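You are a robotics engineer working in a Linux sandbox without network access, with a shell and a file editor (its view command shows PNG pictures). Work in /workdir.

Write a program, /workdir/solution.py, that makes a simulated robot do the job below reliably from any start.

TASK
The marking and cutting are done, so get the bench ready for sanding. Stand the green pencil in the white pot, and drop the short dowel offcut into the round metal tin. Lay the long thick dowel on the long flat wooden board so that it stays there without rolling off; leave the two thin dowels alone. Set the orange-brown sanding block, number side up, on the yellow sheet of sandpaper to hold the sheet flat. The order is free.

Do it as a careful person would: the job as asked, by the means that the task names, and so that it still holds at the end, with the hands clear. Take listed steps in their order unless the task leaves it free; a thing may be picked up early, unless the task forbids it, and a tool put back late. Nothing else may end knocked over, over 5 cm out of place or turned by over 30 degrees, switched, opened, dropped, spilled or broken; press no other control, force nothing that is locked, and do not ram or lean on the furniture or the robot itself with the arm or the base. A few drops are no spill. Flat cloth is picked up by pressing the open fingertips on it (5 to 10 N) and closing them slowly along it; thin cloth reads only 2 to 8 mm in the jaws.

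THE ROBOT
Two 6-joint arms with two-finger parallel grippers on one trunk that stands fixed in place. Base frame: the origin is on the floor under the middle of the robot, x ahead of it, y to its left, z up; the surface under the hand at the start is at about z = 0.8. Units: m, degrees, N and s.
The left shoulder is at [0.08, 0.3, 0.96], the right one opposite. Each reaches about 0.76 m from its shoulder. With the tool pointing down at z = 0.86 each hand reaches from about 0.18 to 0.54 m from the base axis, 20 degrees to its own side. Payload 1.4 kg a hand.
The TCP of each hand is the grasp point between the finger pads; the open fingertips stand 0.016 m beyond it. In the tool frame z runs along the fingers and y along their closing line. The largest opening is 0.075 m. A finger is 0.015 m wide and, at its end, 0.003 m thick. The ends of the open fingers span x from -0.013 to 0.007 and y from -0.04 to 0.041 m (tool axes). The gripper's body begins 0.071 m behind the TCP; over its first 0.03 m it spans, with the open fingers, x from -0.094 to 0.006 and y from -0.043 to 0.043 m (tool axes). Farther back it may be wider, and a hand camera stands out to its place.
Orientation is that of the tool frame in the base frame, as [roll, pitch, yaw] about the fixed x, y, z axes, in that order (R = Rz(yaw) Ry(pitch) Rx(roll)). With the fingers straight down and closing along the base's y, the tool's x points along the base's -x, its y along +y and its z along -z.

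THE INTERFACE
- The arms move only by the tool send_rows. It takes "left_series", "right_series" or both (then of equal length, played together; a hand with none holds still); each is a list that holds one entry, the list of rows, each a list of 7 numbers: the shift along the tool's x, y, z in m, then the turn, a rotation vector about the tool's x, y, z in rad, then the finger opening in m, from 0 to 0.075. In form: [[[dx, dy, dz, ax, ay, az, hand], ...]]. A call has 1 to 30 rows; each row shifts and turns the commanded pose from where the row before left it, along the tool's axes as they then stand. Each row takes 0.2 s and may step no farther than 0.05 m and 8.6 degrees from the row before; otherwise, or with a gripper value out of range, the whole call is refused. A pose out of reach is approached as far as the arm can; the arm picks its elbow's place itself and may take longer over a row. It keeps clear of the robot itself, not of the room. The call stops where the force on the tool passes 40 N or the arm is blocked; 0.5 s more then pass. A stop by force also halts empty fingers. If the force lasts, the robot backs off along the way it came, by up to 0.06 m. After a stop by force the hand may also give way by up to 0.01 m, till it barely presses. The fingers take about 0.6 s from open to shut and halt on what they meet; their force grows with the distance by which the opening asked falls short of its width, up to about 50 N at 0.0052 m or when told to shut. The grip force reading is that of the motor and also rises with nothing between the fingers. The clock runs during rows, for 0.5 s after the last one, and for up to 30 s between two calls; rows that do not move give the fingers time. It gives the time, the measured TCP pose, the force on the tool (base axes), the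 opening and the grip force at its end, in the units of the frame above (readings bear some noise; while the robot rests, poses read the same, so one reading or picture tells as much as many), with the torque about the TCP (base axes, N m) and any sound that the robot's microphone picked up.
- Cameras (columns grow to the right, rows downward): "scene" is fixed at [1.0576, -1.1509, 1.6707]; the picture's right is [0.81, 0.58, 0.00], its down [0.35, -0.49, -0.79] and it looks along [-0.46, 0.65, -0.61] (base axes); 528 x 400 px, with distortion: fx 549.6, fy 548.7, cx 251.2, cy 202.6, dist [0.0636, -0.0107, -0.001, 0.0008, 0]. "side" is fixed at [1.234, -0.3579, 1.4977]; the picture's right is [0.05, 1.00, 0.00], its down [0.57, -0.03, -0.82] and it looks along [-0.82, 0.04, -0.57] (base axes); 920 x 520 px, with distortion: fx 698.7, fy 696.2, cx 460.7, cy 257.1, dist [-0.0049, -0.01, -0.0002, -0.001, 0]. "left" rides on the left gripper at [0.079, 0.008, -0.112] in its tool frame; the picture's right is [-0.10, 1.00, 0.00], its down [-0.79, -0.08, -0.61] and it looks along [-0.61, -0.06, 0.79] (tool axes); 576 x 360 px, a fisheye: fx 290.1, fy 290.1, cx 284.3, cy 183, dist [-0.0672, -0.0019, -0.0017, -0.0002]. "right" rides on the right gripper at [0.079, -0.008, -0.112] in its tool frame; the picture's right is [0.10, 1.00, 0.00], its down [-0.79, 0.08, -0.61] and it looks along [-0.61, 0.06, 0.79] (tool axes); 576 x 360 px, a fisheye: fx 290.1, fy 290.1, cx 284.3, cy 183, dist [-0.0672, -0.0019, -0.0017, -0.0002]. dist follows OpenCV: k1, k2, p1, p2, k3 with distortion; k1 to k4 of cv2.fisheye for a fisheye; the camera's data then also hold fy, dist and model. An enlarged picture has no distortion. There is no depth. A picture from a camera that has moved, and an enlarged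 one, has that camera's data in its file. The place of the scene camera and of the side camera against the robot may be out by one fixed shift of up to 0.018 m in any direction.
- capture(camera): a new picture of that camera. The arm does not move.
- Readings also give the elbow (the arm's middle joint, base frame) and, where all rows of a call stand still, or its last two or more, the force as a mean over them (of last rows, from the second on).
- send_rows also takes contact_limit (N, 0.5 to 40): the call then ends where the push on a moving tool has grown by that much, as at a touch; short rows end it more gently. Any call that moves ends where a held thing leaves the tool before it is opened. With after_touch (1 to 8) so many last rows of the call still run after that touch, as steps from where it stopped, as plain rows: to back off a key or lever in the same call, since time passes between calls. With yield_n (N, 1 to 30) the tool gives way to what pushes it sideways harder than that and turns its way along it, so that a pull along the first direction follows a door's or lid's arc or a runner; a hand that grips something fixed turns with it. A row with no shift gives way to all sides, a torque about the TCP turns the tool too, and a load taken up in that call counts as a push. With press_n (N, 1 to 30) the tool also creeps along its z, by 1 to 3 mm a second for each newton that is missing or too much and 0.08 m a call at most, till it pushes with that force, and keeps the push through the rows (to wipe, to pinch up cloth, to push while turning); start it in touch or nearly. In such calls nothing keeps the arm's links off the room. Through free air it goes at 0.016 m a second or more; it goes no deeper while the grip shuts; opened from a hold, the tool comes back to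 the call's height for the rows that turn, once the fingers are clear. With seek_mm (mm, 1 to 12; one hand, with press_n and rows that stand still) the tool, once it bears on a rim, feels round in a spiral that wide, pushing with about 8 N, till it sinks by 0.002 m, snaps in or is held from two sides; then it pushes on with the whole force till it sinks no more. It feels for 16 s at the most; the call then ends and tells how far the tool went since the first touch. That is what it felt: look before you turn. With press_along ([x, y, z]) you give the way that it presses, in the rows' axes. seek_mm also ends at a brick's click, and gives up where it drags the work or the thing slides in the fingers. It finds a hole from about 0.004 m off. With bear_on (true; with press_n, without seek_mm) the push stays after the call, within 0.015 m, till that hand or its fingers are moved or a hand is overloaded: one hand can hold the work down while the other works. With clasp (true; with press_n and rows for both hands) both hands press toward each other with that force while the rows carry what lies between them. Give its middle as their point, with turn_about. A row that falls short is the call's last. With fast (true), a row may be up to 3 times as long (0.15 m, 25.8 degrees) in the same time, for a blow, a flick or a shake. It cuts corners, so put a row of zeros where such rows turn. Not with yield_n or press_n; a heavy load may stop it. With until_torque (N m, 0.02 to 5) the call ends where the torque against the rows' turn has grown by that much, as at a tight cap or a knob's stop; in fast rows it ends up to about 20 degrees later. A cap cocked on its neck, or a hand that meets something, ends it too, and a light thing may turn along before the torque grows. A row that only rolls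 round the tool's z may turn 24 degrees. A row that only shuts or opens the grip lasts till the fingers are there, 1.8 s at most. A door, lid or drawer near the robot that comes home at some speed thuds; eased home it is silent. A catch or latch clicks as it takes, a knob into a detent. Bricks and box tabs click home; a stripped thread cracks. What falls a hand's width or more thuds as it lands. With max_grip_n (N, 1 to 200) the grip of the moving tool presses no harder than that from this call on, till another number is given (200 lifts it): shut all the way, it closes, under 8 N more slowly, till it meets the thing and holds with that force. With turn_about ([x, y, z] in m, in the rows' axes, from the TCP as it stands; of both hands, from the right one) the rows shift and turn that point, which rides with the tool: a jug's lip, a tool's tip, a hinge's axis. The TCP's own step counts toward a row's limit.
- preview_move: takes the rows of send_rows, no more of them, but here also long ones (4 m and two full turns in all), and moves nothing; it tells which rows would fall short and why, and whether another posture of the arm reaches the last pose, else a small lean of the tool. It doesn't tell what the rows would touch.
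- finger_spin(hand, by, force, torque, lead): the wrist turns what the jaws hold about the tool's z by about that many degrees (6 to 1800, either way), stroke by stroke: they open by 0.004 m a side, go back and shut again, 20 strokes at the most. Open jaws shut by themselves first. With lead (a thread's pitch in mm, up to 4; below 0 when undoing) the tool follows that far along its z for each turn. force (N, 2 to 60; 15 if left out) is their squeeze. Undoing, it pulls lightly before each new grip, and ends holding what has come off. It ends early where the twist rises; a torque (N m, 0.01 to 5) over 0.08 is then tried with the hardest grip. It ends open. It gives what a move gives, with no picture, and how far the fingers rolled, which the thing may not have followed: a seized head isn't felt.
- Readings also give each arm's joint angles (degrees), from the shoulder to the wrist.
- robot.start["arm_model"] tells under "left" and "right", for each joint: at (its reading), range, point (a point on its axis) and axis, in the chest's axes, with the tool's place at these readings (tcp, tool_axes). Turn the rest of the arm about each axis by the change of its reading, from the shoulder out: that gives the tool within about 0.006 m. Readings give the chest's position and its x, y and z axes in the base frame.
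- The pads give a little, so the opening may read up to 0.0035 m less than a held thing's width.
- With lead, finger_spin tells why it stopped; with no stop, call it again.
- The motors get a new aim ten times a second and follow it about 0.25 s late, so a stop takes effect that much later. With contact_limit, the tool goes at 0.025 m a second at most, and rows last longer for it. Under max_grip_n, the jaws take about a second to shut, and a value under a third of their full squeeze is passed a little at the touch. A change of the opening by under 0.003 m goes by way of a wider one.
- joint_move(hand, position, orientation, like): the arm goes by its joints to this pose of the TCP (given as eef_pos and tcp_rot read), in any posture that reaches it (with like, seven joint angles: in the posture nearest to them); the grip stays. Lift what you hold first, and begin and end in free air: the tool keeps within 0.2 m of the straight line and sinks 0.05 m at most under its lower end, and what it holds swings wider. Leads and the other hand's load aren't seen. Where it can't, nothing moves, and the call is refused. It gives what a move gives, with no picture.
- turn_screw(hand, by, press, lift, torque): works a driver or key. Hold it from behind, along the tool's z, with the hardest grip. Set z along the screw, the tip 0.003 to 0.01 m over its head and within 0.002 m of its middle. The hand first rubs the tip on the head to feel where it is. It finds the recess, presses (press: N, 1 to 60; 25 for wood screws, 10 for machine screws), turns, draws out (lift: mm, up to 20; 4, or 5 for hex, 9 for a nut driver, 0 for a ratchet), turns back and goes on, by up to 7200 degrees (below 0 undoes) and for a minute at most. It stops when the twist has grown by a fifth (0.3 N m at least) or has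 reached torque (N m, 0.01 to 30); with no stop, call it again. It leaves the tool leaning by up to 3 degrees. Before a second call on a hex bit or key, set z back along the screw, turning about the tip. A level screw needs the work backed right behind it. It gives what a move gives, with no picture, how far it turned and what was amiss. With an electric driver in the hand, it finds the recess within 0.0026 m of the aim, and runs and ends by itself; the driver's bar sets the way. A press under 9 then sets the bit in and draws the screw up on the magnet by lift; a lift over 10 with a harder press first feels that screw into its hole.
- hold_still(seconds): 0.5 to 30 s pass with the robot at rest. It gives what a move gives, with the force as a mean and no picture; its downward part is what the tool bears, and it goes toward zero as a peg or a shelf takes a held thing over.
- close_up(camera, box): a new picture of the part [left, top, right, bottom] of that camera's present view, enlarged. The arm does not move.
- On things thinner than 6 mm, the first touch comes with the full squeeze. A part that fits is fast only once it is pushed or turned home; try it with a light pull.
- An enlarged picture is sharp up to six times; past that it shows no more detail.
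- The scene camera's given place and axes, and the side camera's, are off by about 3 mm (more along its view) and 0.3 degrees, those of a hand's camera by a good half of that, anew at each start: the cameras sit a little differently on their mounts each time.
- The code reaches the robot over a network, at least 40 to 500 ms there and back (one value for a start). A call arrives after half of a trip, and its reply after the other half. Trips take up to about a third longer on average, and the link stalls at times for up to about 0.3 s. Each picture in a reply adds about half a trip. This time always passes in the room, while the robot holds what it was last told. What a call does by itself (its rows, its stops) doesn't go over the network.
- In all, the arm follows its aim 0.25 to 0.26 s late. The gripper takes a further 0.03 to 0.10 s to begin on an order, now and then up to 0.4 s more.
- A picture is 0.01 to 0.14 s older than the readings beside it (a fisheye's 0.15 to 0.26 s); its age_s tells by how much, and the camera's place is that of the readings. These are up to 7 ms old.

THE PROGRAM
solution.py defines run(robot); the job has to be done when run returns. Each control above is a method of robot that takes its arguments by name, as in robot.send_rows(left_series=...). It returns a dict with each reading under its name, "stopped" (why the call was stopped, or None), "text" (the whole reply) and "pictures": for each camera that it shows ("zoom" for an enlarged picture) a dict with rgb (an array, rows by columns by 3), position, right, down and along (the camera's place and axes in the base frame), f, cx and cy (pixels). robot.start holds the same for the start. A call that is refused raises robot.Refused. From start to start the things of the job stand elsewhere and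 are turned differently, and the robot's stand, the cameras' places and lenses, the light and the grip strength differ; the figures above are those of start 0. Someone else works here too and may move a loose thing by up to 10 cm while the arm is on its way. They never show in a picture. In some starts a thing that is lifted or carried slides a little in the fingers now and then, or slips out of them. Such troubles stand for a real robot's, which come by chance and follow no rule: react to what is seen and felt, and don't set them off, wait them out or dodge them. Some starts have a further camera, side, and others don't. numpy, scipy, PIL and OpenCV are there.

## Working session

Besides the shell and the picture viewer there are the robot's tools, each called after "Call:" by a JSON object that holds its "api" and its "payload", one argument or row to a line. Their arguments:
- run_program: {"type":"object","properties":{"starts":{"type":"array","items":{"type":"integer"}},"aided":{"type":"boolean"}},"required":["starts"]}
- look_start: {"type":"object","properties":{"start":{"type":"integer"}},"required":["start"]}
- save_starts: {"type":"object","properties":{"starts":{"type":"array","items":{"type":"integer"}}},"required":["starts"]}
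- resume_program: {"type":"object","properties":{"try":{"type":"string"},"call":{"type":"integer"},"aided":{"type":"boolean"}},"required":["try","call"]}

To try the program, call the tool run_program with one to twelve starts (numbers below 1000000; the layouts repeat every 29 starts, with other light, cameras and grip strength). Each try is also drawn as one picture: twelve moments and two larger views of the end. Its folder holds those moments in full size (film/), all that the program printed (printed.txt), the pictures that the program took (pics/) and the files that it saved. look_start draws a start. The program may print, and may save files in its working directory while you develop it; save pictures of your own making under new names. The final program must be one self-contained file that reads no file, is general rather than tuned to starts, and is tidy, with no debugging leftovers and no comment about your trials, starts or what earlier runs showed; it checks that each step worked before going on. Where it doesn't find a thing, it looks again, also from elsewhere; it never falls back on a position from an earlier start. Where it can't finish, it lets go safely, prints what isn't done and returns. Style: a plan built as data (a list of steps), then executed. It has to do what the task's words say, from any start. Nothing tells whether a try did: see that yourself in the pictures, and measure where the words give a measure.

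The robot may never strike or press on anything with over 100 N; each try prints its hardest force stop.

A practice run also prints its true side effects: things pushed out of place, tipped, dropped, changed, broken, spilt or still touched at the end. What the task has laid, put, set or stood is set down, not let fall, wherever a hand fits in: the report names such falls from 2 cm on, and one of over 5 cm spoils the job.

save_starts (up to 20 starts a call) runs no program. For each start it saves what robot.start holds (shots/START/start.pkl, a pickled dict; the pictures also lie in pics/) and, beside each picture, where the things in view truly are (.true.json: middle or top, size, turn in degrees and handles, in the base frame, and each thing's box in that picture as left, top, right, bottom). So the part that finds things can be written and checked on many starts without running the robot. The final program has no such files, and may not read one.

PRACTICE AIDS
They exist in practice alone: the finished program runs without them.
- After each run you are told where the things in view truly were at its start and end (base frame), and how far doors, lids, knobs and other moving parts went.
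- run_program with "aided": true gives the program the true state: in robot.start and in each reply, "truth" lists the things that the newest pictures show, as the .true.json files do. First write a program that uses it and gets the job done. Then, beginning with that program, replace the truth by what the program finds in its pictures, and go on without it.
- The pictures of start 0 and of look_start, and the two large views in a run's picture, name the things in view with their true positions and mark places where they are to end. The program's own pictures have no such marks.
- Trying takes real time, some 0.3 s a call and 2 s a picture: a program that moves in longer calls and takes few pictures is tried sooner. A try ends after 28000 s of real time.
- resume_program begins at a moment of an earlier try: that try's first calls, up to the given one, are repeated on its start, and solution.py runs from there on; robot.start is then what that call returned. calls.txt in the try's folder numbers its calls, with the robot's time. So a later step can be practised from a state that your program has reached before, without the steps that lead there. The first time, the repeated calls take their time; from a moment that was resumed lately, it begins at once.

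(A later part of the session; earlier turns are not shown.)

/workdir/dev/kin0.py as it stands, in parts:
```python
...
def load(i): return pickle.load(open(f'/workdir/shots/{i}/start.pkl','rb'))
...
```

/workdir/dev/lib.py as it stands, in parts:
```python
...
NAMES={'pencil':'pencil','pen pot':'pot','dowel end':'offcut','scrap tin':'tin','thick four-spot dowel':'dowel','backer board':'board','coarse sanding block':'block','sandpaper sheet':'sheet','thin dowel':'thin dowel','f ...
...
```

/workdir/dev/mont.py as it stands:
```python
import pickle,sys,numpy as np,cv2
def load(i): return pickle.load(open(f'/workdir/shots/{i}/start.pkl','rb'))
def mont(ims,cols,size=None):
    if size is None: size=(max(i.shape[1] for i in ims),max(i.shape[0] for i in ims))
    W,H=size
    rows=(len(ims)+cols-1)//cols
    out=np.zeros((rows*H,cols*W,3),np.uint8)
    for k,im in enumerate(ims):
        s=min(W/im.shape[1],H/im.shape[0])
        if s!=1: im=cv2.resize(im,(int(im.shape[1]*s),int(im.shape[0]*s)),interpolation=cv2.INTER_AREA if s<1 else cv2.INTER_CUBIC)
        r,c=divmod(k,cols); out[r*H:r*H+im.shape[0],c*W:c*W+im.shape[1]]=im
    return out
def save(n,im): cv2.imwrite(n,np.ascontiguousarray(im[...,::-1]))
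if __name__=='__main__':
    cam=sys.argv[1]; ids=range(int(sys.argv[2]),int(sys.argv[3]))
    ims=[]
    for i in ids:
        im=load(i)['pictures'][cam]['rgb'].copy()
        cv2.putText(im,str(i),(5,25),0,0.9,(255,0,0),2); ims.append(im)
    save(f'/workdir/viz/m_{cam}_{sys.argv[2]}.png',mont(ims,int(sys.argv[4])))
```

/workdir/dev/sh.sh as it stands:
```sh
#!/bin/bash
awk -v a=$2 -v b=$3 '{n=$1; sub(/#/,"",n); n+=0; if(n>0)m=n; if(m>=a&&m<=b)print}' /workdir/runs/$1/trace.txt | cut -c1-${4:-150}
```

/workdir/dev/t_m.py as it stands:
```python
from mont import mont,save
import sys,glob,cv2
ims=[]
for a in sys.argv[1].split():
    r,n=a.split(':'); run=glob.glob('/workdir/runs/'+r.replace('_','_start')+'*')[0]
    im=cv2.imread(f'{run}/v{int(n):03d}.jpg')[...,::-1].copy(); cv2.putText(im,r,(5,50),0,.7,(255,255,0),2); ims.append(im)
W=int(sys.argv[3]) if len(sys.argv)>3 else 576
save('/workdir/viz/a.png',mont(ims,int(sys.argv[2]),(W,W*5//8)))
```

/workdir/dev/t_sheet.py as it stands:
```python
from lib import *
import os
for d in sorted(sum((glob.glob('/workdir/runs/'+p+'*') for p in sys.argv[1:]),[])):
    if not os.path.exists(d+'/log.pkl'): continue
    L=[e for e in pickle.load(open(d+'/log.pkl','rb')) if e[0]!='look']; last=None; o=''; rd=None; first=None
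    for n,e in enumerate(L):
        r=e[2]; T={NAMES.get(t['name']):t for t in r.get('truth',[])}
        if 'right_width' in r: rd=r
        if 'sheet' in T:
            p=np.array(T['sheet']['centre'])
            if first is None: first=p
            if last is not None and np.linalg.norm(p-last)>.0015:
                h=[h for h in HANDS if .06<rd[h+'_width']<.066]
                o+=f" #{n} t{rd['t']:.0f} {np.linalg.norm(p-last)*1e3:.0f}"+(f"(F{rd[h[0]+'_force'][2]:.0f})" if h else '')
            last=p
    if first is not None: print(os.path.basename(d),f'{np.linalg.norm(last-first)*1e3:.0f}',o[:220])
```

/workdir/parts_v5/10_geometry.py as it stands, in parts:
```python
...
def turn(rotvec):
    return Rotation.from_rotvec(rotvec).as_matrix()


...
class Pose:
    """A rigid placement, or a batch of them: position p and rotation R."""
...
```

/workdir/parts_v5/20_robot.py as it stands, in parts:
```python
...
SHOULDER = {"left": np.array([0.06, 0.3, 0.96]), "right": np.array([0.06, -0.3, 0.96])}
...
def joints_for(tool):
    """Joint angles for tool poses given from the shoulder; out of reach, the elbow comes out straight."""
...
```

```bash
cd /workdir/dev; ./sh.sh 022_start222 15 40 200 | head -40; echo; ./sh.sh 022_start230 20 52 200; echo; ./sh.sh 022_start215 20 45 200
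```

```text
#15 t38 right 1.4s 692-85979-2 moved ['dowel', 'sheet'] dowel[ 3.4 -7.2 -0. ] sheet[4.6 3.  0.2] {'thin dowel', 'offcut'}
#16 travel right to [ 449.6 -177.3  990.4] err [0.4 1.1 0.4]
#17 t44 right 1.0s 364--967--- moved ['tin'] tin[11. -0.  0.] dowel[ 1.9 -7.6 -0. ] {'board'}
#18 travel right to [ 321.4 -303.2 1083.1] err [ 1.6 -1.   1.6]
#18 find ['dowel', 'board']
#19 t49 scene 1.2s 999-93999-8 moved ['dowel'] tin[10.9 -0.3  0. ] {'tin'}
#20 jaws 48 -> 47.9 grip 0.0 moved [-1.1  0.4 -0. ]
#21 travel right to [ 444.4 -382.9  935. ] err [-1.   1.2 -1.4]
#22 t56 right 0.8s 249--9--9-- moved ['tin'] tin[11.5  6.3 -0. ] {'board'}
#23 JUMP scene tin 13 
#23 t56 scene 1.2s 999-99999-8 moved ['tin'] 
#24 settle x1 to [ 444.8 -382.4  888. ] err [ 1.4 -0.5  2.4] first [ 1.4 -0.5  2.4] lead [-2.  -1.3 -5.5] F [-0.6  0.5  1.4]
#25 t61 right 0.5s 050--3--9-- moved [] {'board', 'thin dowel', 'tin'}
#26 t61 scene 0.7s 999-99999-8 moved [] 
#27 settle x1 to [ 444.6 -382.2  864.6] err [-0.6  0.1 -0.5] first [-0.6  0.1 -0.5] lead [-1.8 -0.7 -4.8] F [ 0.2 -0.2  2. ]
#28 t65 right 0.5s 040--4--9-- moved [] {'board', 'thin dowel'}
#29 t65 scene 0.8s 999-99999-8 moved [] 
#30 settle x1 to [ 444.8 -381.9  851.2] err [ 0.3 -0.3  0.4] first [ 0.3 -0.3  0.4] lead [-2.2  0.3 -5.2] F [ 0.2 -1.2  1.1]
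#31 settle x1 to [ 444.8 -381.9  834.4] err [0.5 0.3 0.3] first [0.5 0.3 0.3] lead [-3.   0.1 -5.5] F [ 0.6 -0.4  1.5]
#33 settle x2 to [ 444.8 -381.9  821. ] err [ 0.1 -1.1  9.9] first [ 0.3 -1.1 10. ] lead [ -3.3   2.4 -25.3] F [-0.6  1.1 11.8]
While trying to lay the thick dowel on the board: the fingers do not get down round the dowel
#36 travel right to [ 444.1 -382.8  935. ] err [-0.3  0.5 -1.8]
#37 travel right to [ 320.7 -303.5 1084.1] err [ 0.9 -0.  -0.3]
#37 find ['dowel', 'board']
#38 t82 scene 1.1s 999-99999-8 moved [] 
#39 jaws 48 -> 47.9 grip 0.0 moved [0.  0.1 0. ]
#40 travel right to [ 444.8 -381.7  935. ] err [-1.3  0.7 -0.3]

#20 jaws 48 -> 48.1 grip 0.0 moved [-0.3 -0.  -0.5]
#21 travel right to [ 444.7 -425.6  935. ] err [ 0.   0.9 -0.2]
#22 t52 right 0.7s 999--9-99-- moved [] 
#23 settle x1 to [ 444.8 -425.7  888. ] err [ 0.6 -1.3  0.8] first [ 0.6 -1.3  0.8] lead [-2.2 -0.2 -5.5] F [-1.6  1.3  1.3]
#24 JUMP right dowel 64 
#24 t56 right 0.6s 999--9--9-- moved ['dowel'] dowel[-0.  63.9  0. ] 
#27 travel right to [ 444.8 -426.   935. ] err [ 0.2  0.1 -0.2]
27 backed off dowel
#28 jaws 48 -> 48.1 grip 0.0 moved [ 0.1 -0.1  0.1]
#29 travel right to [ 445.  -361.7  935. ] err [-0.9 -0.3 -1.5]
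#30 t63 right 0.5s 999--9-9--- moved [] dowel[-0.1 63.8  0. ] 
#31 t63 scene 0.7s 999-7999999 moved [] dowel[ 0. 64.  0.] 
#32 settle x1 to [ 445.1 -361.5  888. ] err [ 1.  -0.5  2.9] first [ 1.  -0.5  2.9] lead [-1.1  2.  -6.1] F [-0.8 -0.7  1.5]
#33 t67 right 0.5s 999--9-9--- moved [] dowel[-0.1 63.8  0. ] 
#34 t67 scene 0.7s 989-7999999 moved [] dowel[-0.  63.9  0. ] 
#35 settle x1 to [ 445.1 -361.5  864.6] err [-0.9 -0.6 -1.3] first [-0.9 -0.6 -1.3] lead [-0.7  2.8 -4.8] F [2.6 0.  1.6]
#36 t71 right 0.4s 999--9-9--- moved [] dowel[-0.2 63.8  0. ] 
#37 t71 scene 0.7s 989-8999999 moved [] dowel[-0.1 63.8  0. ] 
#38 settle x1 to [ 445.1 -361.5  851.2] err [-0.7  0.7  0.1] first [-0.7  0.7  0.1] lead [-0.   2.3 -4.9] F [-1.6 -0.7  0.6]
#39 settle x1 to [ 445.1 -361.5  834.4] err [1.2 0.1 1.1] first [1.2 0.1 1.1] lead [-1.5  1.7 -6. ] F [0.  0.  1.4]
#40 settle x1 to [ 445.1 -361.5  821. ] err [ 0.4 -0.2 -0.6] first [ 0.4 -0.2 -0.6] lead [-2.2  1.7 -5.3] F [ 0.2 -0.2  1.8]
#41 jaws 0 -> 31.5 grip 57.1 moved [-0.7  0.1  0. ]
#44 t81 right 0.4s 889--9-9--- moved [] dowel[-0.5 62.7  3.1] | dowel in hand [-0.1 -0.   4.4] ax 0 w 31.5 
While trying to lay the thick dowel on the board: the dowel slipped out of the fingers
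#47 jaws 62 -> 65.9 grip 49.3 moved [11.1  6.1 -7.5]
#49 STOPPED stopped in row 5 (right hand): the held thing left the tool; the commanded pose is now the measured one
While clearing the right hand: stopped in row 5 (right hand): the held thing left the tool; the commanded pose is now the measured one
#50 NOTE heard thud, thud
#50 travel right to [ 307.1 -295.  1054.4] err [ 0.8 -0.1 -1.3]
#50 find ['dowel', 'board']
#51 t105 scene 1.1s 909-8999999 moved [] dowel[622.2 164.3 838. ] {'dowel'}
#52 t105 side 0.9s 909-9999999 moved [] dowel[622.3 164.3 838. ] {'dowel'}

#20 jaws 48 -> 48.0 grip 0.1 moved [-0.6  0.3 -0.3]
#21 travel right to [ 385.7 -310.8  935. ] err [-0.8  0.  -0.6]
#22 t53 right 0.6s 999--9-99-4 moved [] 
#23 settle x1 to [ 385.8 -310.8  888. ] err [ 0.5 -0.2  1.4] first [ 0.5 -0.2  1.4] lead [-0.9  1.4 -4.8] F [ 0.2 -0.5  1.6]
#24 t56 right 0.6s 999--8-99-- moved [] 
#25 settle x1 to [ 385.8 -310.9  864.6] err [ 0.1  0.6 -0.9] first [ 0.1  0.6 -0.9] lead [-1.5  0.8 -3.9] F [ 0.1 -0.3  1.7]
#26 t59 right 0.6s 999--9-99-- moved [] 
#27 settle x1 to [ 385.7 -310.9  851.2] err [ 0.2 -0.3  0.2] first [ 0.2 -0.3  0.2] lead [-1.8  0.4 -4. ] F [-0.5  0.5  1.8]
#28 settle x1 to [ 385.7 -310.9  834.4] err [-0.4 -0.4  0.1] first [-0.4 -0.4  0.1] lead [-1.6  1.  -4. ] F [ 0.1 -0.2  1.1]
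#29 settle x1 to [ 385.7 -310.9  821. ] err [ 0.3 -0.3 -0.2] first [ 0.3 -0.3 -0.2] lead [-2.1  0.9 -3.7] F [-0.2 -0.4  1.7]
#30 jaws 0 -> 31.3 grip 58.8 moved [-1.1 -0.1 -2. ]
#33 t69 right 0.4s 979--9-99-- moved [] | dowel in hand [-0.4 -0.   2.8] ax -0 w 31.3 
While trying to lay the thick dowel on the board: the dowel slipped out of the fingers
#35 STOPPED stopped in row 1 (right hand): the held thing left the tool; the commanded pose is now the measured one
While clearing the right hand: stopped in row 1 (right hand): the held thing left the tool; the commanded pose is now the measured one
#38 travel right to [ 273.3 -386.9  935. ] err [-0.7  0.4  0.6]
#39 travel right to [ 305.7 -306.3 1063.9] err [ 0.9 -0.4 -2.9]
#39 find ['dowel', 'board']
#40 t82 scene 1.4s 49999999999 moved [] 
#41 t82 side 0.8s 99959999998 moved [] 
#42 jaws 48 -> 47.9 grip 0.2 moved [ 0.1 -0.3  0.1]
#43 travel right to [ 304.  -375.6  935. ] err [ 0.3 -1.4 -1. ]
#44 t92 right 0.5s 989--9-99-- moved [] 
#45 settle x1 to [ 303.6 -375.6  928.7] err [-0.1 -0.4  0.2] first [-0.1 -0.4  0.2] lead [ 0.   1.4 -0.8] F [-1.8 -0.1 -0.1]
```

```bash
cd /workdir/dev; export OPENBLAS_NUM_THREADS=1; cat > t_log.py <<'E'
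from lib import *
run,a,b,name=sys.argv[1],int(sys.argv[2]),int(sys.argv[3]),sys.argv[4]; h=sys.argv[5] if len(sys.argv)>5 else 'right'
L=[e for e in pickle.load(open(glob.glob('/workdir/runs/'+run+'*')[0]+'/log.pkl','rb')) if e[0]!='look']
for n in range(a,b+1):
    k,arg,r=L[n]; o=f'#{n} {k} '
    if k=='send_rows': S=arg.get(h+'_series'); o+=f"rows {S and len(S[0])} open {S and round(S[0][-1][6]*1e3)} "
    if h+'_width' in r: o+=f"t{r['t']:.1f} p{np.array(r[h+'_eef_pos'])*1e3} w{r[h+'_width']*1e3:.1f} g{r[h+'_grasp_force']} F{np.array(r[h+'_force'])} T{r[h+'_ft_torque']} {r.get('heard','')}"
    for t in r.get('truth',[]):
        if NAMES.get(t['name']) in name.split(','): o+=f" | {t['centre']} yaw {t.get('yaw')} tilt {t.get('tilt')} {t.get('foot_top_z')}"
    print(o)
E
python3 t_log.py 022_start230 41 50 dowel; echo; python3 t_log.py 022_start215 30 39 dowel; echo; python3 t_log.py 022_start227 33 43 dowel;  python3 t_m.py "022_222:15 022_222:17 022_222:22 022_222:25 022_222:28 022_230:24" 3 576
```

```text
#41 send_rows rows 5 open 0 t78.5 p[ 451.3 -366.1  823.5] w31.5 g57.1 F[0.7 0.6 1.9] T[0.02, 0.02, -0.08]  | [0.451, -0.43, 0.816] yaw 90.0 tilt 0 [0.8, 0.832]
#42 send_rows rows 2 open 0 t79.5 p[ 451.2 -366.4  823.8] w31.5 g57.3 F[-1.9 -0.1  0.2] T[-0.09, -0.05, 0.01]  | [0.451, -0.43, 0.816] yaw 90.0 tilt 0 [0.8, 0.832]
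#43 send_rows rows 6 open 0 t81.4 p[ 446.7 -363.3  858.6] w31.5 g57.6 F[ 0.1 -0.4 -4.9] T[0.08, -0.04, 0.0]  | [0.446, -0.426, 0.848] yaw 90.0 tilt 2 [0.824, 0.873]
#44 capture  | [0.446, -0.426, 0.848] yaw 90.0 tilt 2 [0.824, 0.873]
#45 send_rows rows 30 open 0 t89.5 p[ 331.9 -314.9 1055.2] w31.5 g57.1 F[ 4.9 -4.1  0.6] T[-0.07, -0.04, 0.6]  | [0.272, -0.329, 1.031] yaw 11.0 tilt 15 [0.918, 1.143]
#46 send_rows rows 30 open 0 t96.1 p[ 293.6 -463.1  914.5] w49.8 g57.0 F[ -5.1 -13.1  18. ] T[1.07, -0.1, 3.9]  | [0.225, -0.437, 0.925] yaw -22.0 tilt 18 [0.799, 1.051]
#47 send_rows rows 3 open 62 t98.0 p[ 304.6 -456.9  907.1] w65.9 g49.3 F[-6.4 -7.6 12.4] T[0.55, -0.02, 2.78]  | [0.228, -0.431, 0.921] yaw -20.0 tilt 20 [0.797, 1.045]
#48 send_rows rows 4 open 62 t99.4 p[ 302.4 -459.7  909. ] w62.4 g7.9 F[-3.2  0.2  0. ] T[0.14, -0.09, 0.54]  | [0.227, -0.433, 0.921] yaw -19.0 tilt 19 [0.798, 1.045]
#49 send_rows rows 5 open 62 t101.1 p[ 307.4 -462.7  935.3] w61.3 g0.1 F[-0.1 -0.4  1.4] T[0.02, -0.01, 0.03]  | [0.2, -0.509, 0.859] yaw -14.0 tilt 89 [0.832, 0.886]
#50 send_rows rows 17 open 62 t105.1 p[ 316.3 -300.1 1059.2] w61.3 g0.2 F[ 0.3 -1.  -2.2] T[-0.04, -0.07, -0.04] thud, thud | [-0.33, -0.624, 0.016] yaw -179.0 tilt 7 [-0.002, 0.034]

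#30 send_rows rows 5 open 0 t66.0 p[ 390.  -309.   815.1] w31.3 g58.8 F[-0.3  0.3  0.3] T[0.08, -0.06, -0.04]  | [0.395, -0.305, 0.816] yaw -90.0 tilt 0 [0.8, 0.832]
#31 send_rows rows 2 open 0 t67.1 p[ 390.  -309.5  815.2] w31.3 g58.6 F[-0.3 -0.3 -0.1] T[-0.06, 0.03, -0.04]  | [0.395, -0.305, 0.816] yaw -90.0 tilt 0 [0.8, 0.832]
#32 send_rows rows 6 open 0 t69.0 p[ 385.8 -309.4  852.8] w31.3 g58.8 F[ 0.7  0.6 -5. ] T[-0.03, -0.02, -0.02]  | [0.39, -0.305, 0.853] yaw -90.0 tilt 2 [0.836, 0.869]
#33 capture  | [0.39, -0.305, 0.853] yaw -90.0 tilt 2 [0.836, 0.869]
#34 send_rows rows 10 open 0 t72.4 p[ 280.7 -381.9  883.4] w0.0 g40.7 F[3.4 0.1 0.5] T[0.03, 0.03, -0.02]  | [0.307, -0.369, 0.854] yaw -87.0 tilt 23 [0.833, 0.875]
#35 send_rows rows 2 open 0 t73.3 p[ 280.7 -381.5  883.3] w0.0 g40.7 F[ 0.3 -0.2  0.6] T[0.05, 0.01, -0.01]  | [0.307, -0.369, 0.854] yaw -87.0 tilt 23 [0.833, 0.875]
#36 send_rows rows 2 open 0 t74.3 p[ 280.7 -381.6  883.3] w0.0 g40.3 F[-0.3 -0.2 -0.3] T[0.03, 0.04, 0.02]  | [0.307, -0.369, 0.854] yaw -87.0 tilt 23 [0.833, 0.875]
#37 send_rows rows 7 open 0 t76.5 p[ 280.2 -380.9  931.5] w0.0 g40.7 F[-0.2 -0.4 -2.3] T[-0.03, -0.04, 0.06]  | [0.307, -0.369, 0.854] yaw -87.0 tilt 23 [0.833, 0.875]
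#38 send_rows rows 2 open 0 t77.6 p[ 279.5 -380.5  932.1] w0.0 g40.2 F[ 0.2 -0.9 -1.3] T[0.02, -0.01, -0.02]  | [0.307, -0.369, 0.854] yaw -87.0 tilt 23 [0.833, 0.875]
#39 send_rows rows 20 open 0 t82.3 p[ 316.4 -300.4 1057.8] w0.0 g40.2 F[-2.6 -0.8 -2.9] T[0.04, -0.02, 0.07]  | [0.307, -0.369, 0.854] yaw -87.0 tilt 23 [0.833, 0.875]

#33 send_rows rows 4 open 48 t67.8 p[ 397.2 -383.8  817.3] w48.0 g0.1 F[-0.8  0.1  2.2] T[0.01, 0.02, 0.0]  | [0.4, -0.38, 0.816] yaw 90.0 tilt 0 [0.8, 0.832]
#34 send_rows rows 5 open 0 t69.6 p[ 397.  -383.5  816.6] w31.2 g58.8 F[-1.7 -0.2  2.3] T[0.0, -0.03, 0.04]  | [0.4, -0.38, 0.816] yaw 90.0 tilt 0 [0.8, 0.832]
#35 send_rows rows 2 open 0 t70.7 p[ 397.4 -383.   816.7] w31.2 g59.3 F[ 2.4 -0.2 -0.1] T[-0.05, 0.01, -0.02]  | [0.4, -0.38, 0.816] yaw 90.0 tilt 0 [0.8, 0.832]
#36 send_rows rows 6 open 0 t72.6 p[ 392.3 -382.1  855.1] w31.2 g58.7 F[-0.1  0.6 -4.4] T[-0.08, 0.01, -0.01]  | [0.394, -0.379, 0.853] yaw 90.0 tilt 2 [0.835, 0.871]
#37 capture  | [0.394, -0.379, 0.853] yaw 90.0 tilt 2 [0.835, 0.871]
#38 send_rows rows 9 open 0 t75.9 p[ 281.7 -386.   885.6] w0.0 g45.0 F[-0.1  0.3  0.1] T[0.0, 0.01, 0.0]  | [0.373, -0.381, 0.816] yaw 93.0 tilt 103 [0.797, 0.835]
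#39 send_rows rows 2 open 0 t77.0 p[ 281.7 -386.   885.6] w0.0 g45.2 F[-1.3  0.  -0.6] T[0.02, 0.0, -0.01]  | [0.373, -0.381, 0.816] yaw 93.0 tilt 103 [0.797, 0.835]
#40 send_rows rows 7 open 0 t79.1 p[ 281.4 -386.2  932.5] w0.0 g45.3 F[ 0.3  0.  -1.9] T[0.01, -0.04, -0.02]  | [0.373, -0.381, 0.816] yaw 93.0 tilt 103 [0.797, 0.835]
#41 send_rows rows 2 open 0 t80.2 p[ 281.5 -386.2  932.5] w0.0 g45.2 F[ 0.1  0.9 -3. ] T[0.02, -0.03, -0.05]  | [0.373, -0.381, 0.816] yaw 93.0 tilt 103 [0.797, 0.835]
#42 send_rows rows 21 open 0 t85.1 p[ 316.4 -300.3 1058.2] w0.0 g45.4 F[-2.8 -1.3 -2.8] T[-0.02, -0.04, 0.08]  | [0.373, -0.381, 0.816] yaw 93.0 tilt 103 [0.797, 0.835]
#43 capture  | [0.373, -0.381, 0.816] yaw 93.0 tilt 103 [0.797, 0.835]
```

View /workdir/viz/a.png

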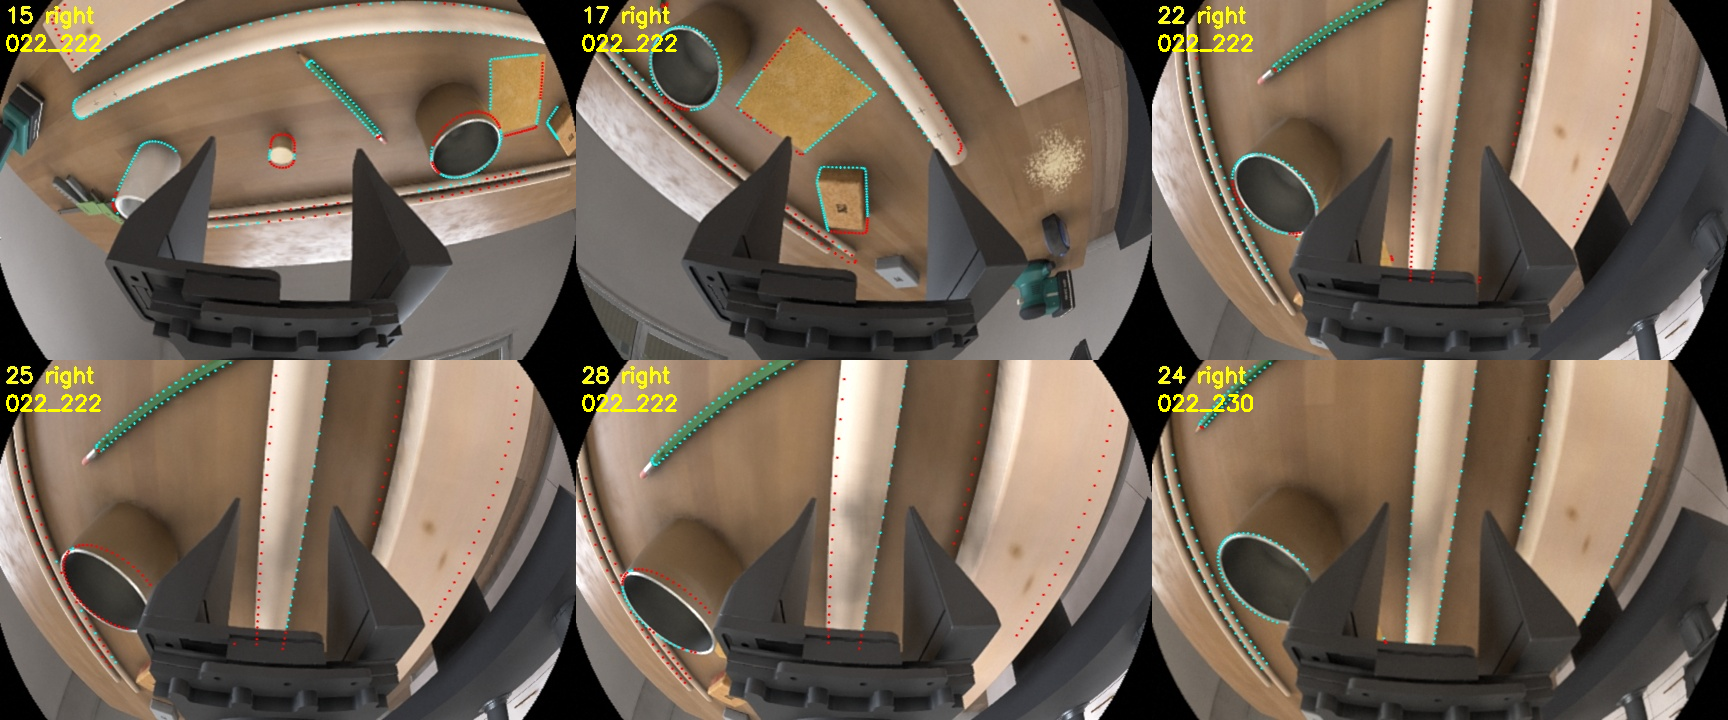

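```bash
cd /workdir/dev; export OPENBLAS_NUM_THREADS=1; ./sh.sh 022_start221 56 92 220; python3 t_log.py 022_start221 68 86 offcut,tin | cut -c1-260; python3 t_sheet.py 022
```

```text
#56 settle x1 to [ 656.1 -562.9  881.2] err [-2.  -0.6 -0.3] first [-2.  -0.6 -0.3] lead [-0.7 -1.6 -8.8] F [ 2.  -0.2  2. ]
#57 t128 right 0.6s --7-7-----8 moved [] 
#58 settle x1 to [ 662.  -567.8  859.7] err [ 1.7 -0.  -0.5] first [ 1.7 -0.  -0.5] lead [-1.4 -1.9 -5.8] F [-8.4  3.3 -0.4]
#59 t131 right 0.5s --6-8-----6 moved [] 
#60 settle x1 to [ 665.5 -570.5  847.5] err [ 1.3 -0.5  0.9] first [ 1.3 -0.5  0.9] lead [-2.8 -1.4 -6.8] F [-5.   2.2  1. ]
#61 settle x1 to [ 669.6 -574.   832.2] err [-1.5  1.1 -1.6] first [-1.5  1.1 -1.6] lead [-1.6 -2.3 -5.1] F [-3.5  2.3  0.5]
#62 settle x1 to [ 672.9 -576.8  819.9] err [ 0.8 -1.7  1.2] first [ 0.8 -1.7  1.2] lead [-2.5 -0.6 -6.4] F [-8.8  3.7  0.7]
#63 jaws 0 -> 29.6 grip 57.0 moved [ 0.4 -0.1  0.1]
#66 t143 right 0.3s --5-5-----0 moved [] offcut[0.7 6.4 1.4] | offcut in hand [ 3.1 -0.   5.8] ax 48 w 29.6 {'offcut'}
#67 travel right to [ 658.9 -568.6  935. ] err [-0.2  1.4 -7.2]
#68 travel right to [ 624.1 -317.6  921.6] err [ 0.7 -1.1  7. ]
#69 t150 right 0.4s --9-99----4 moved [] offcut[-0.1  7.8  0.7] | offcut in hand [ 3.1 -0.   5.8] ax 48 w 29.6 
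#70 t150 scene 0.7s 989-9999992 moved [] offcut[0.  7.7 0.7] | offcut in hand [ 3.1 -0.   5.8] ax 48 w 29.6 {'offcut'}
#72 settle x2 to [ 625.  -317.1  921.6] err [-1.1  0.  -3.3] first [-0.5  0.  -9.3] lead [1.1 2.3 8.1] F [12.5  1.   2. ]
#73 settle x1 to [ 629.7 -319.8  885.4] err [ 0.1  0.1 -1.2] first [ 0.1  0.1 -1.2] lead [ 0.8 -0.3  6.9] F [10.1  0.9  1.9]
#74 t158 right 0.4s --8-89-99-5 moved [] offcut[-4.1  3.5  1.5] | offcut in hand [ 3.3 -0.1  5.8] ax 48 w 29.6 
#76 lower x2 err [1.6 1.3 1.9]
#77 jaws 0 -> 30.2 grip 9.5 moved [-2.5 -0.1 -7.7]
#78 jaws 37 -> 37.4 grip 0.1 moved [ 0.5 -0.3  2.9]
#79 jaws 47 -> 47.3 grip 0.2 moved [1.6 0.4 5.1]
#80 STOPPED stopped in row 15 (right hand): the force on the tool passed its limit at 40 N (the readings are from after the stop); the commanded pose is now the measured one
While trying to drop the offcut into the tin: stopped in row 15 (right hand): the force on the tool passed its limit at 40 N (the readings are from after the stop); the commanded pose is now the measured one
#82 STOPPED stopped in row 4 (right hand): the force on the tool passed its limit at 40 N (the readings are from after the stop); the commanded pose is now the measured one
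While clearing the right hand: stopped in row 4 (right hand): the force on the tool passed its limit at 40 N (the readings are from after the stop); the commanded pose is now the measured one
#84 STOPPED stopped in row 4 (right hand): the force on the tool passed its limit at 40 N (the readings are from after the stop); the commanded pose is now the measured one
While clearing the right hand: stopped in row 4 (right hand): the force on the tool passed its limit at 40 N (the readings are from after the stop); the commanded pose is now the measured one
#84 find ['offcut', 'tin']
#85 JUMP scene tin 26 
#85 t179 scene 0.7s 989-999999- moved ['tin'] 
#86 t179 side 0.8s 999-79-8997 moved ['offcut'] offcut[-368.1  156.2   -4. ] 
#87 jaws 45 -> 45.2 grip 0.1 moved [-3.7  0.3 -0.7]
#88 travel right to [ 217.8 -146.2  935. ] err [0.9 2.9 6.8]
#89 t191 right 0.5s 96-----8--0 moved [] offcut[-367.2  156.5   -4. ] {'offcut'}
#90 t191 scene 0.7s 889-9999990 moved [] offcut[-367.2  156.5   -4. ] {'offcut'}
#91 t191 side 0.8s 999-6999990 moved [] offcut[-367.3  156.3   -4. ] {'offcut'}
91 amiss {'offcut'}
#92 travel right to [ 303.1 -306.2 1055.3] err [-2.7  1.2  2.9]
#92 find ['offcut']
#68 send_rows rows 17 open 0 t150.4 p[ 637.  -315.2  942.3] w29.6 g57.3 F[-6.7 -0.7 -2.6] T[0.01, -0.04, 0.07]  | [0.633, -0.32, 0.921] yaw 130.0 tilt 17 [0.9, 0.941] | [0.64, -0.316, 0.835] yaw -4.0 tilt 0 [0.8, 0.87]
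#69 capture  | [0.633, -0.32, 0.921] yaw 130.0 tilt 17 [0.9, 0.941] | [0.64, -0.316, 0.835] yaw -4.0 tilt 0 [0.8, 0.87]
#70 capture  | [0.633, -0.32, 0.921] yaw 130.0 tilt 17 [0.901, 0.941] | [0.64, -0.316, 0.835] yaw -4.0 tilt 0 [0.8, 0.87]
#71 send_rows rows 3 open 0 t154.2 p[ 639.3 -311.5  925.7] w29.6 g56.9 F[-12.4  -1.   -3.4] T[0.0, -0.11, 0.02]  | [0.634, -0.317, 0.904] yaw 130.0 tilt 19 [0.884, 0.925] | [0.64, -0.316, 0.835] yaw -4.0 tilt 0 [0.8, 0.87]
#72 send_rows rows 3 open 0 t155.7 p[ 638.7 -311.5  931.8] w29.6 g57.4 F[12.5  1.   2. ] T[0.0, 0.08, 0.05]  | [0.633, -0.317, 0.911] yaw 129.0 tilt 18 [0.891, 0.932] | [0.64, -0.316, 0.835] yaw -4.0 tilt 0 [0.8, 0.87]
#73 send_rows rows 7 open 0 t158.0 p[ 644.5 -314.2  897.8] w29.6 g57.4 F[10.1  0.9  1.9] T[0.01, 0.05, -0.07]  | [0.642, -0.317, 0.876] yaw 130.0 tilt 18 [0.856, 0.897] | [0.64, -0.316, 0.835] yaw -4.0 tilt 0 [0.8, 0.87]
#74 capture  | [0.642, -0.317, 0.876] yaw 130.0 tilt 18 [0.856, 0.897] | [0.64, -0.316, 0.835] yaw -4.0 tilt 0 [0.8, 0.87]
#75 send_rows rows 6 open 0 t161.2 p[ 646.7 -314.6  885.3] w29.6 g57.2 F[3.1 0.  1.2] T[0.0, 0.03, -0.02]  | [0.645, -0.317, 0.865] yaw 130.0 tilt 18 [0.845, 0.885] | [0.64, -0.316, 0.835] yaw -4.0 tilt 0 [0.8, 0.87]
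#76 send_rows rows 2 open 0 t162.5 p[ 647.8 -314.3  887.3] w29.6 g57.1 F[3.1 0.3 0.6] T[0.02, 0.03, 0.02]  | [0.646, -0.317, 0.867] yaw 130.0 tilt 18 [0.846, 0.887] | [0.64, -0.316, 0.835] yaw -4.0 tilt 0 [0.8, 0.87]
#77 send_rows rows 4 open 0 t164.2 p[ 645.4 -314.4  879.3] w30.2 g9.5 F[ 2.   0.4 -0.1] T[-0.03, 0.01, 0.02]  | [0.643, -0.317, 0.859] yaw 130.0 tilt 19 [0.838, 0.879] | [0.64, -0.316, 0.835] yaw -4.0 tilt 0 [0.8, 0.87]
#78 send_rows rows 8 open 37 t166.9 p[ 645.9 -314.7  882.3] w37.4 g0.1 F[-5.  -0.3 -1.7] T[0.0, -0.05, -0.02]  | [0.614, -0.309, 0.819] yaw 61.0 tilt 90 [0.797, 0.841] | [0.64, -0.316, 0.835] yaw -5.0 tilt 0 [0.8, 0.87]
#79 send_rows rows 5 open 47 t169.1 p[ 647.5 -314.3  887.6] w47.3 g0.2 F[ 0.7 -0.3  0.9] T[-0.02, -0.02, 0.01]  | [0.614, -0.309, 0.819] yaw 61.0 tilt 90 [0.797, 0.841] | [0.64, -0.316, 0.835] yaw -5.0 tilt 0 [0.8, 0.87]
#80 send_rows rows 16 open 47 t173.1 p[ 606.1 -310.   891. ] w47.3 g0.0 F[-3.8  0.  -3.1] T[0.06, 0.1, 0.0]  | [0.59, -0.296, 0.819] yaw 70.0 tilt 90 [0.797, 0.841] | [0.617, -0.3, 0.835] yaw 4.0 tilt 0 [0.8, 0.87]
#81 send_rows rows 2 open 47 t174.4 p[ 607.8 -310.3  885.9] w47.3 g0.2 F[-0.8 -0.8 -2.2] T[0.01, -0.02, 0.03]  | [0.592, -0.297, 0.82] yaw 71.0 tilt 90 [0.798, 0.841] | [0.619, -0.299, 0.835] yaw 5.0 tilt 0 [0.8, 0.87]
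#82 send_rows rows 12 open 47 t175.9 p[ 594.8 -310.3  871.8] w47.3 g0.1 F[-0.5  0.1 -3.8] T[0.02, -0.04, 0.0]  | [0.592, -0.296, 0.819] yaw 72.0 tilt 90 [0.797, 0.841] | [0.619, -0.298, 0.835] yaw 6.0 tilt 0 [0.8, 0.87]
#83 send_rows rows 2 open 47 t177.3 p[ 593.1 -310.4  870.6] w47.3 g0.0 F[ 2.6  0.7 -2.6] T[0.01, 0.02, 0.04]  | [0.592, -0.296, 0.819] yaw 72.0 tilt 90 [0.797, 0.841] | [0.619, -0.298, 0.835] yaw 6.0 tilt 0 [0.8, 0.87]
#84 send_rows rows 14 open 47 t178.9 p[ 595.5 -310.3  867.5] w47.3 g0.0 F[ 3.9  1.3 -1.1] T[0.01, -0.06, 0.01]  | [0.594, -0.296, 0.819] yaw 73.0 tilt 90 [0.797, 0.841] | [0.621, -0.298, 0.835] yaw 7.0 tilt 0 [0.8, 0.87]
#85 capture  | [0.594, -0.296, 0.819] yaw 73.0 tilt 90 [0.797, 0.841] | [0.621, -0.298, 0.835] yaw 7.0 tilt 0 [0.8, 0.87]
#86 capture  | [0.594, -0.296, 0.819] yaw 73.0 tilt 90 [0.797, 0.841] | [0.621, -0.298, 0.835] yaw 7.0 tilt 0 [0.8, 0.87]
022_start215 0 
022_start220 0 
022_start221 1 
022_start222 0 
022_start227 1 
022_start228 21  #116 t200 3(F1) #117 t202 11(F1) #118 t205 7
022_start229 14  #117 t208 14
022_start230 0 
022_start231 15  #114 t200 15
022_start232 0 
022_start233 0 
022_start234 1 
```

```bash
cd /workdir/dev; export OPENBLAS_NUM_THREADS=1; cat > t_rows.py <<'E'
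from lib import *
run,a,b=sys.argv[1],int(sys.argv[2]),int(sys.argv[3]); h=sys.argv[4] if len(sys.argv)>4 else 'right'
L=[e for e in pickle.load(open(glob.glob('/workdir/runs/'+run+'*')[0]+'/log.pkl','rb')) if e[0]!='look']
rd=lambda r:Pose(r[h+'_eef_pos'],Rotation.from_euler('xyz',r[h+'_tcp_rot'],degrees=True).as_matrix())
aim=rd(L[0][2])
for n,(k,arg,r) in enumerate(L[:b+1]):
    if k!='send_rows': continue
    for row in arg.get(h+'_series',[[]])[0]:
        aim=aim@Pose(row[:3],turn(row[3:6]))
        if n>=a and len(sys.argv)>5: print('     ',aim.p*1e3,np.degrees(joints_for(Pose(aim.p-SHOULDER[h],aim.R))))
    if n>=a: print(n,'aim',aim.p*1e3,np.degrees(joints_for(Pose(aim.p-SHOULDER[h],aim.R))),'read',rd(r).p*1e3,r[h+'_joint angles'],(r['stopped'] or '')[:20])
    if r['stopped']: aim=rd(r)
E
python3 t_rows.py 022_start221 66 79; python3 t_rows.py 022_start221 80 82 right 1
```

```text
67 aim [ 664.7 -568.5  961.4] [-21.   54.1 -43.2  22.4 -15.7  15.7] read [ 664.5 -568.7  948.6] [-21.1, 55.6, 0.0, 45.9, 23.3, 105.4, 15.8] 
68 aim [ 637.  -312.7  941.8] [  1.3  55.  -53.6  56.9 -16.7  31.3] read [ 637.  -315.2  942.3] [1.0, 54.8, 0.0, 36.7, 56.7, 106.4, 31.0] 
71 aim [ 639.1 -309.1  923.5] [  1.7  58.6 -56.9  58.5 -17.   31.5] read [ 639.3 -311.5  925.7] [1.4, 57.9, 0.0, 34.0, 57.8, 106.7, 31.1] 
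72 aim [ 639.8 -309.2  939.9] [  1.7  57.4 -57.9  59.2 -17.   31.7] read [ 638.7 -311.5  931.8] [1.5, 58.0, 0.0, 32.4, 59.2, 106.9, 31.5] 
73 aim [ 645.3 -314.5  904.7] [  1.1  56.4 -47.7  49.7 -16.6  31. ] read [ 644.5 -314.2  897.8] [1.2, 57.5, 0.0, 41.4, 50.4, 106.8, 31.1] 
75 aim [ 645.7 -315.7  882.2] [  1.   57.7 -45.5  47.1 -16.5  30.9] read [ 646.7 -314.6  885.3] [1.1, 57.6, 0.0, 44.1, 47.3, 106.5, 31.0] 
76 aim [ 646.7 -314.6  885.3] [  1.   57.6 -45.9  47.3 -16.4  31. ] read [ 647.8 -314.3  887.3] [1.1, 57.9, 0.0, 43.3, 47.7, 106.5, 31.0] 
77 aim [ 646.7 -314.6  885.3] [  1.   57.6 -45.9  47.3 -16.4  31. ] read [ 645.4 -314.4  879.3] [1.1, 58.0, 0.0, 44.6, 47.0, 106.5, 31.0] 
78 aim [ 646.7 -314.6  885.3] [  1.   57.6 -45.9  47.3 -16.4  31. ] read [ 645.9 -314.7  882.3] [1.1, 57.8, 0.0, 44.3, 47.2, 106.5, 31.0] 
79 aim [ 646.7 -314.6  885.3] [  1.   57.6 -45.9  47.3 -16.4  31. ] read [ 647.5 -314.3  887.6] [1.1, 57.8, 0.0, 43.3, 47.8, 106.5, 31.0] 
      [ 647.1 -314.3  889.8] [  1.1  57.4 -46.5  47.8 -16.5  31. ]
      [ 646.8 -313.5  899.4] [  1.2  56.9 -47.4  48.9 -16.5  31.1]
      [ 645.7 -312.3  908.2] [  1.3  56.7 -49.1  50.8 -16.5  31.2]
      [ 644.2 -311.   918.6] [  1.4  56.8 -51.7  53.4 -16.6  31.4]
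      [ 642.2 -310.2  920.3] [  1.5  58.1 -54.9  56.2 -16.7  31.5]
      [ 641.  -309.4  930. ] [  1.6  59.  -59.   59.6 -16.8  31.6]
      [ 639.9 -308.6  941.1] [  1.7  60.9 -65.2  64.  -16.8  31.6]
      [ 636.7 -308.5  937.1] [  1.7  61.9 -66.7  65.7 -16.8  31.7]
      [ 632.9 -308.5  929.9] [  1.7  62.6 -66.9  66.6 -16.8  31.7]
      [ 629.1 -308.6  922.9] [  1.8  63.3 -67.   67.6 -16.8  31.7]
      [ 625.2 -308.6  916. ] [  1.8  64.  -67.2  68.5 -16.8  31.7]
      [ 621.1 -308.6  909.2] [  1.8  64.7 -67.4  69.5 -16.8  31.7]
      [ 618.  -308.4  909.9] [  1.8  64.5 -67.4  70.4 -16.9  31.7]
      [ 616.7 -308.   925. ] [  1.9  62.9 -67.4  71.  -16.9  31.8]
      [ 615.9 -307.9  926.7] [  1.9  62.7 -67.4  71.2 -16.9  31.8]
      [ 615.9 -307.9  926.7] [  1.9  62.7 -67.4  71.2 -16.9  31.8]
80 aim [ 615.9 -307.9  926.7] [  1.9  62.7 -67.4  71.2 -16.9  31.8] read [ 606.1 -310.   891. ] [1.6, 63.7, 0.0, 27.8, 69.5, 106.5, 31.4] stopped in row 15 (r
      [ 606.1 -310.   891. ] [  1.6  63.7 -62.1  69.5 -16.6  31.4]
      [ 606.1 -310.   891. ] [  1.6  63.7 -62.1  69.5 -16.6  31.4]
81 aim [ 606.1 -310.   891. ] [  1.6  63.7 -62.1  69.5 -16.6  31.4] read [ 607.8 -310.3  885.9] [1.6, 64.2, 0.0, 28.1, 68.7, 106.6, 31.4] 
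      [ 605.4 -309.6  889.1] [  1.7  64.6 -63.5  70.5 -16.6  31.4]
      [ 603.8 -308.4  895. ] [  1.8  66.1 -67.8  73.7 -16.7  31.6]
      [ 596.9 -308.3  886.4] [  1.8  67.  -68.   75.2 -16.7  31.6]
      [ 592.3 -308.3  880.2] [  1.9  67.6 -68.   76.1 -16.7  31.6]
      [ 587.7 -308.3  874.3] [  1.9  68.3 -68.   76.9 -16.7  31.6]
      [ 583.  -308.3  868.5] [  1.9  68.9 -68.   77.8 -16.7  31.7]
      [ 577.2 -307.8  865.9] [  2.   69.2 -68.   79.1 -16.7  31.7]
      [ 575.4 -306.8  886.4] [  2.1  66.8 -68.   80.3 -16.7  31.9]
      [ 571.6 -306.   896.7] [  2.2  65.6 -68.   81.6 -16.8  32. ]
      [ 569.  -305.5  903.6] [  2.3  64.8 -68.   82.4 -16.8  32. ]
      [ 568.1 -305.3  905.9] [  2.3  64.5 -68.   82.7 -16.8  32.1]
      [ 568.1 -305.3  905.9] [  2.3  64.5 -68.   82.7 -16.8  32.1]
82 aim [ 568.1 -305.3  905.9] [  2.3  64.5 -68.   82.7 -16.8  32.1] read [ 594.8 -310.3  871.8] [1.6, 65.6, 0.0, 28.0, 71.5, 106.5, 31.4] stopped in row 4 (ri
```

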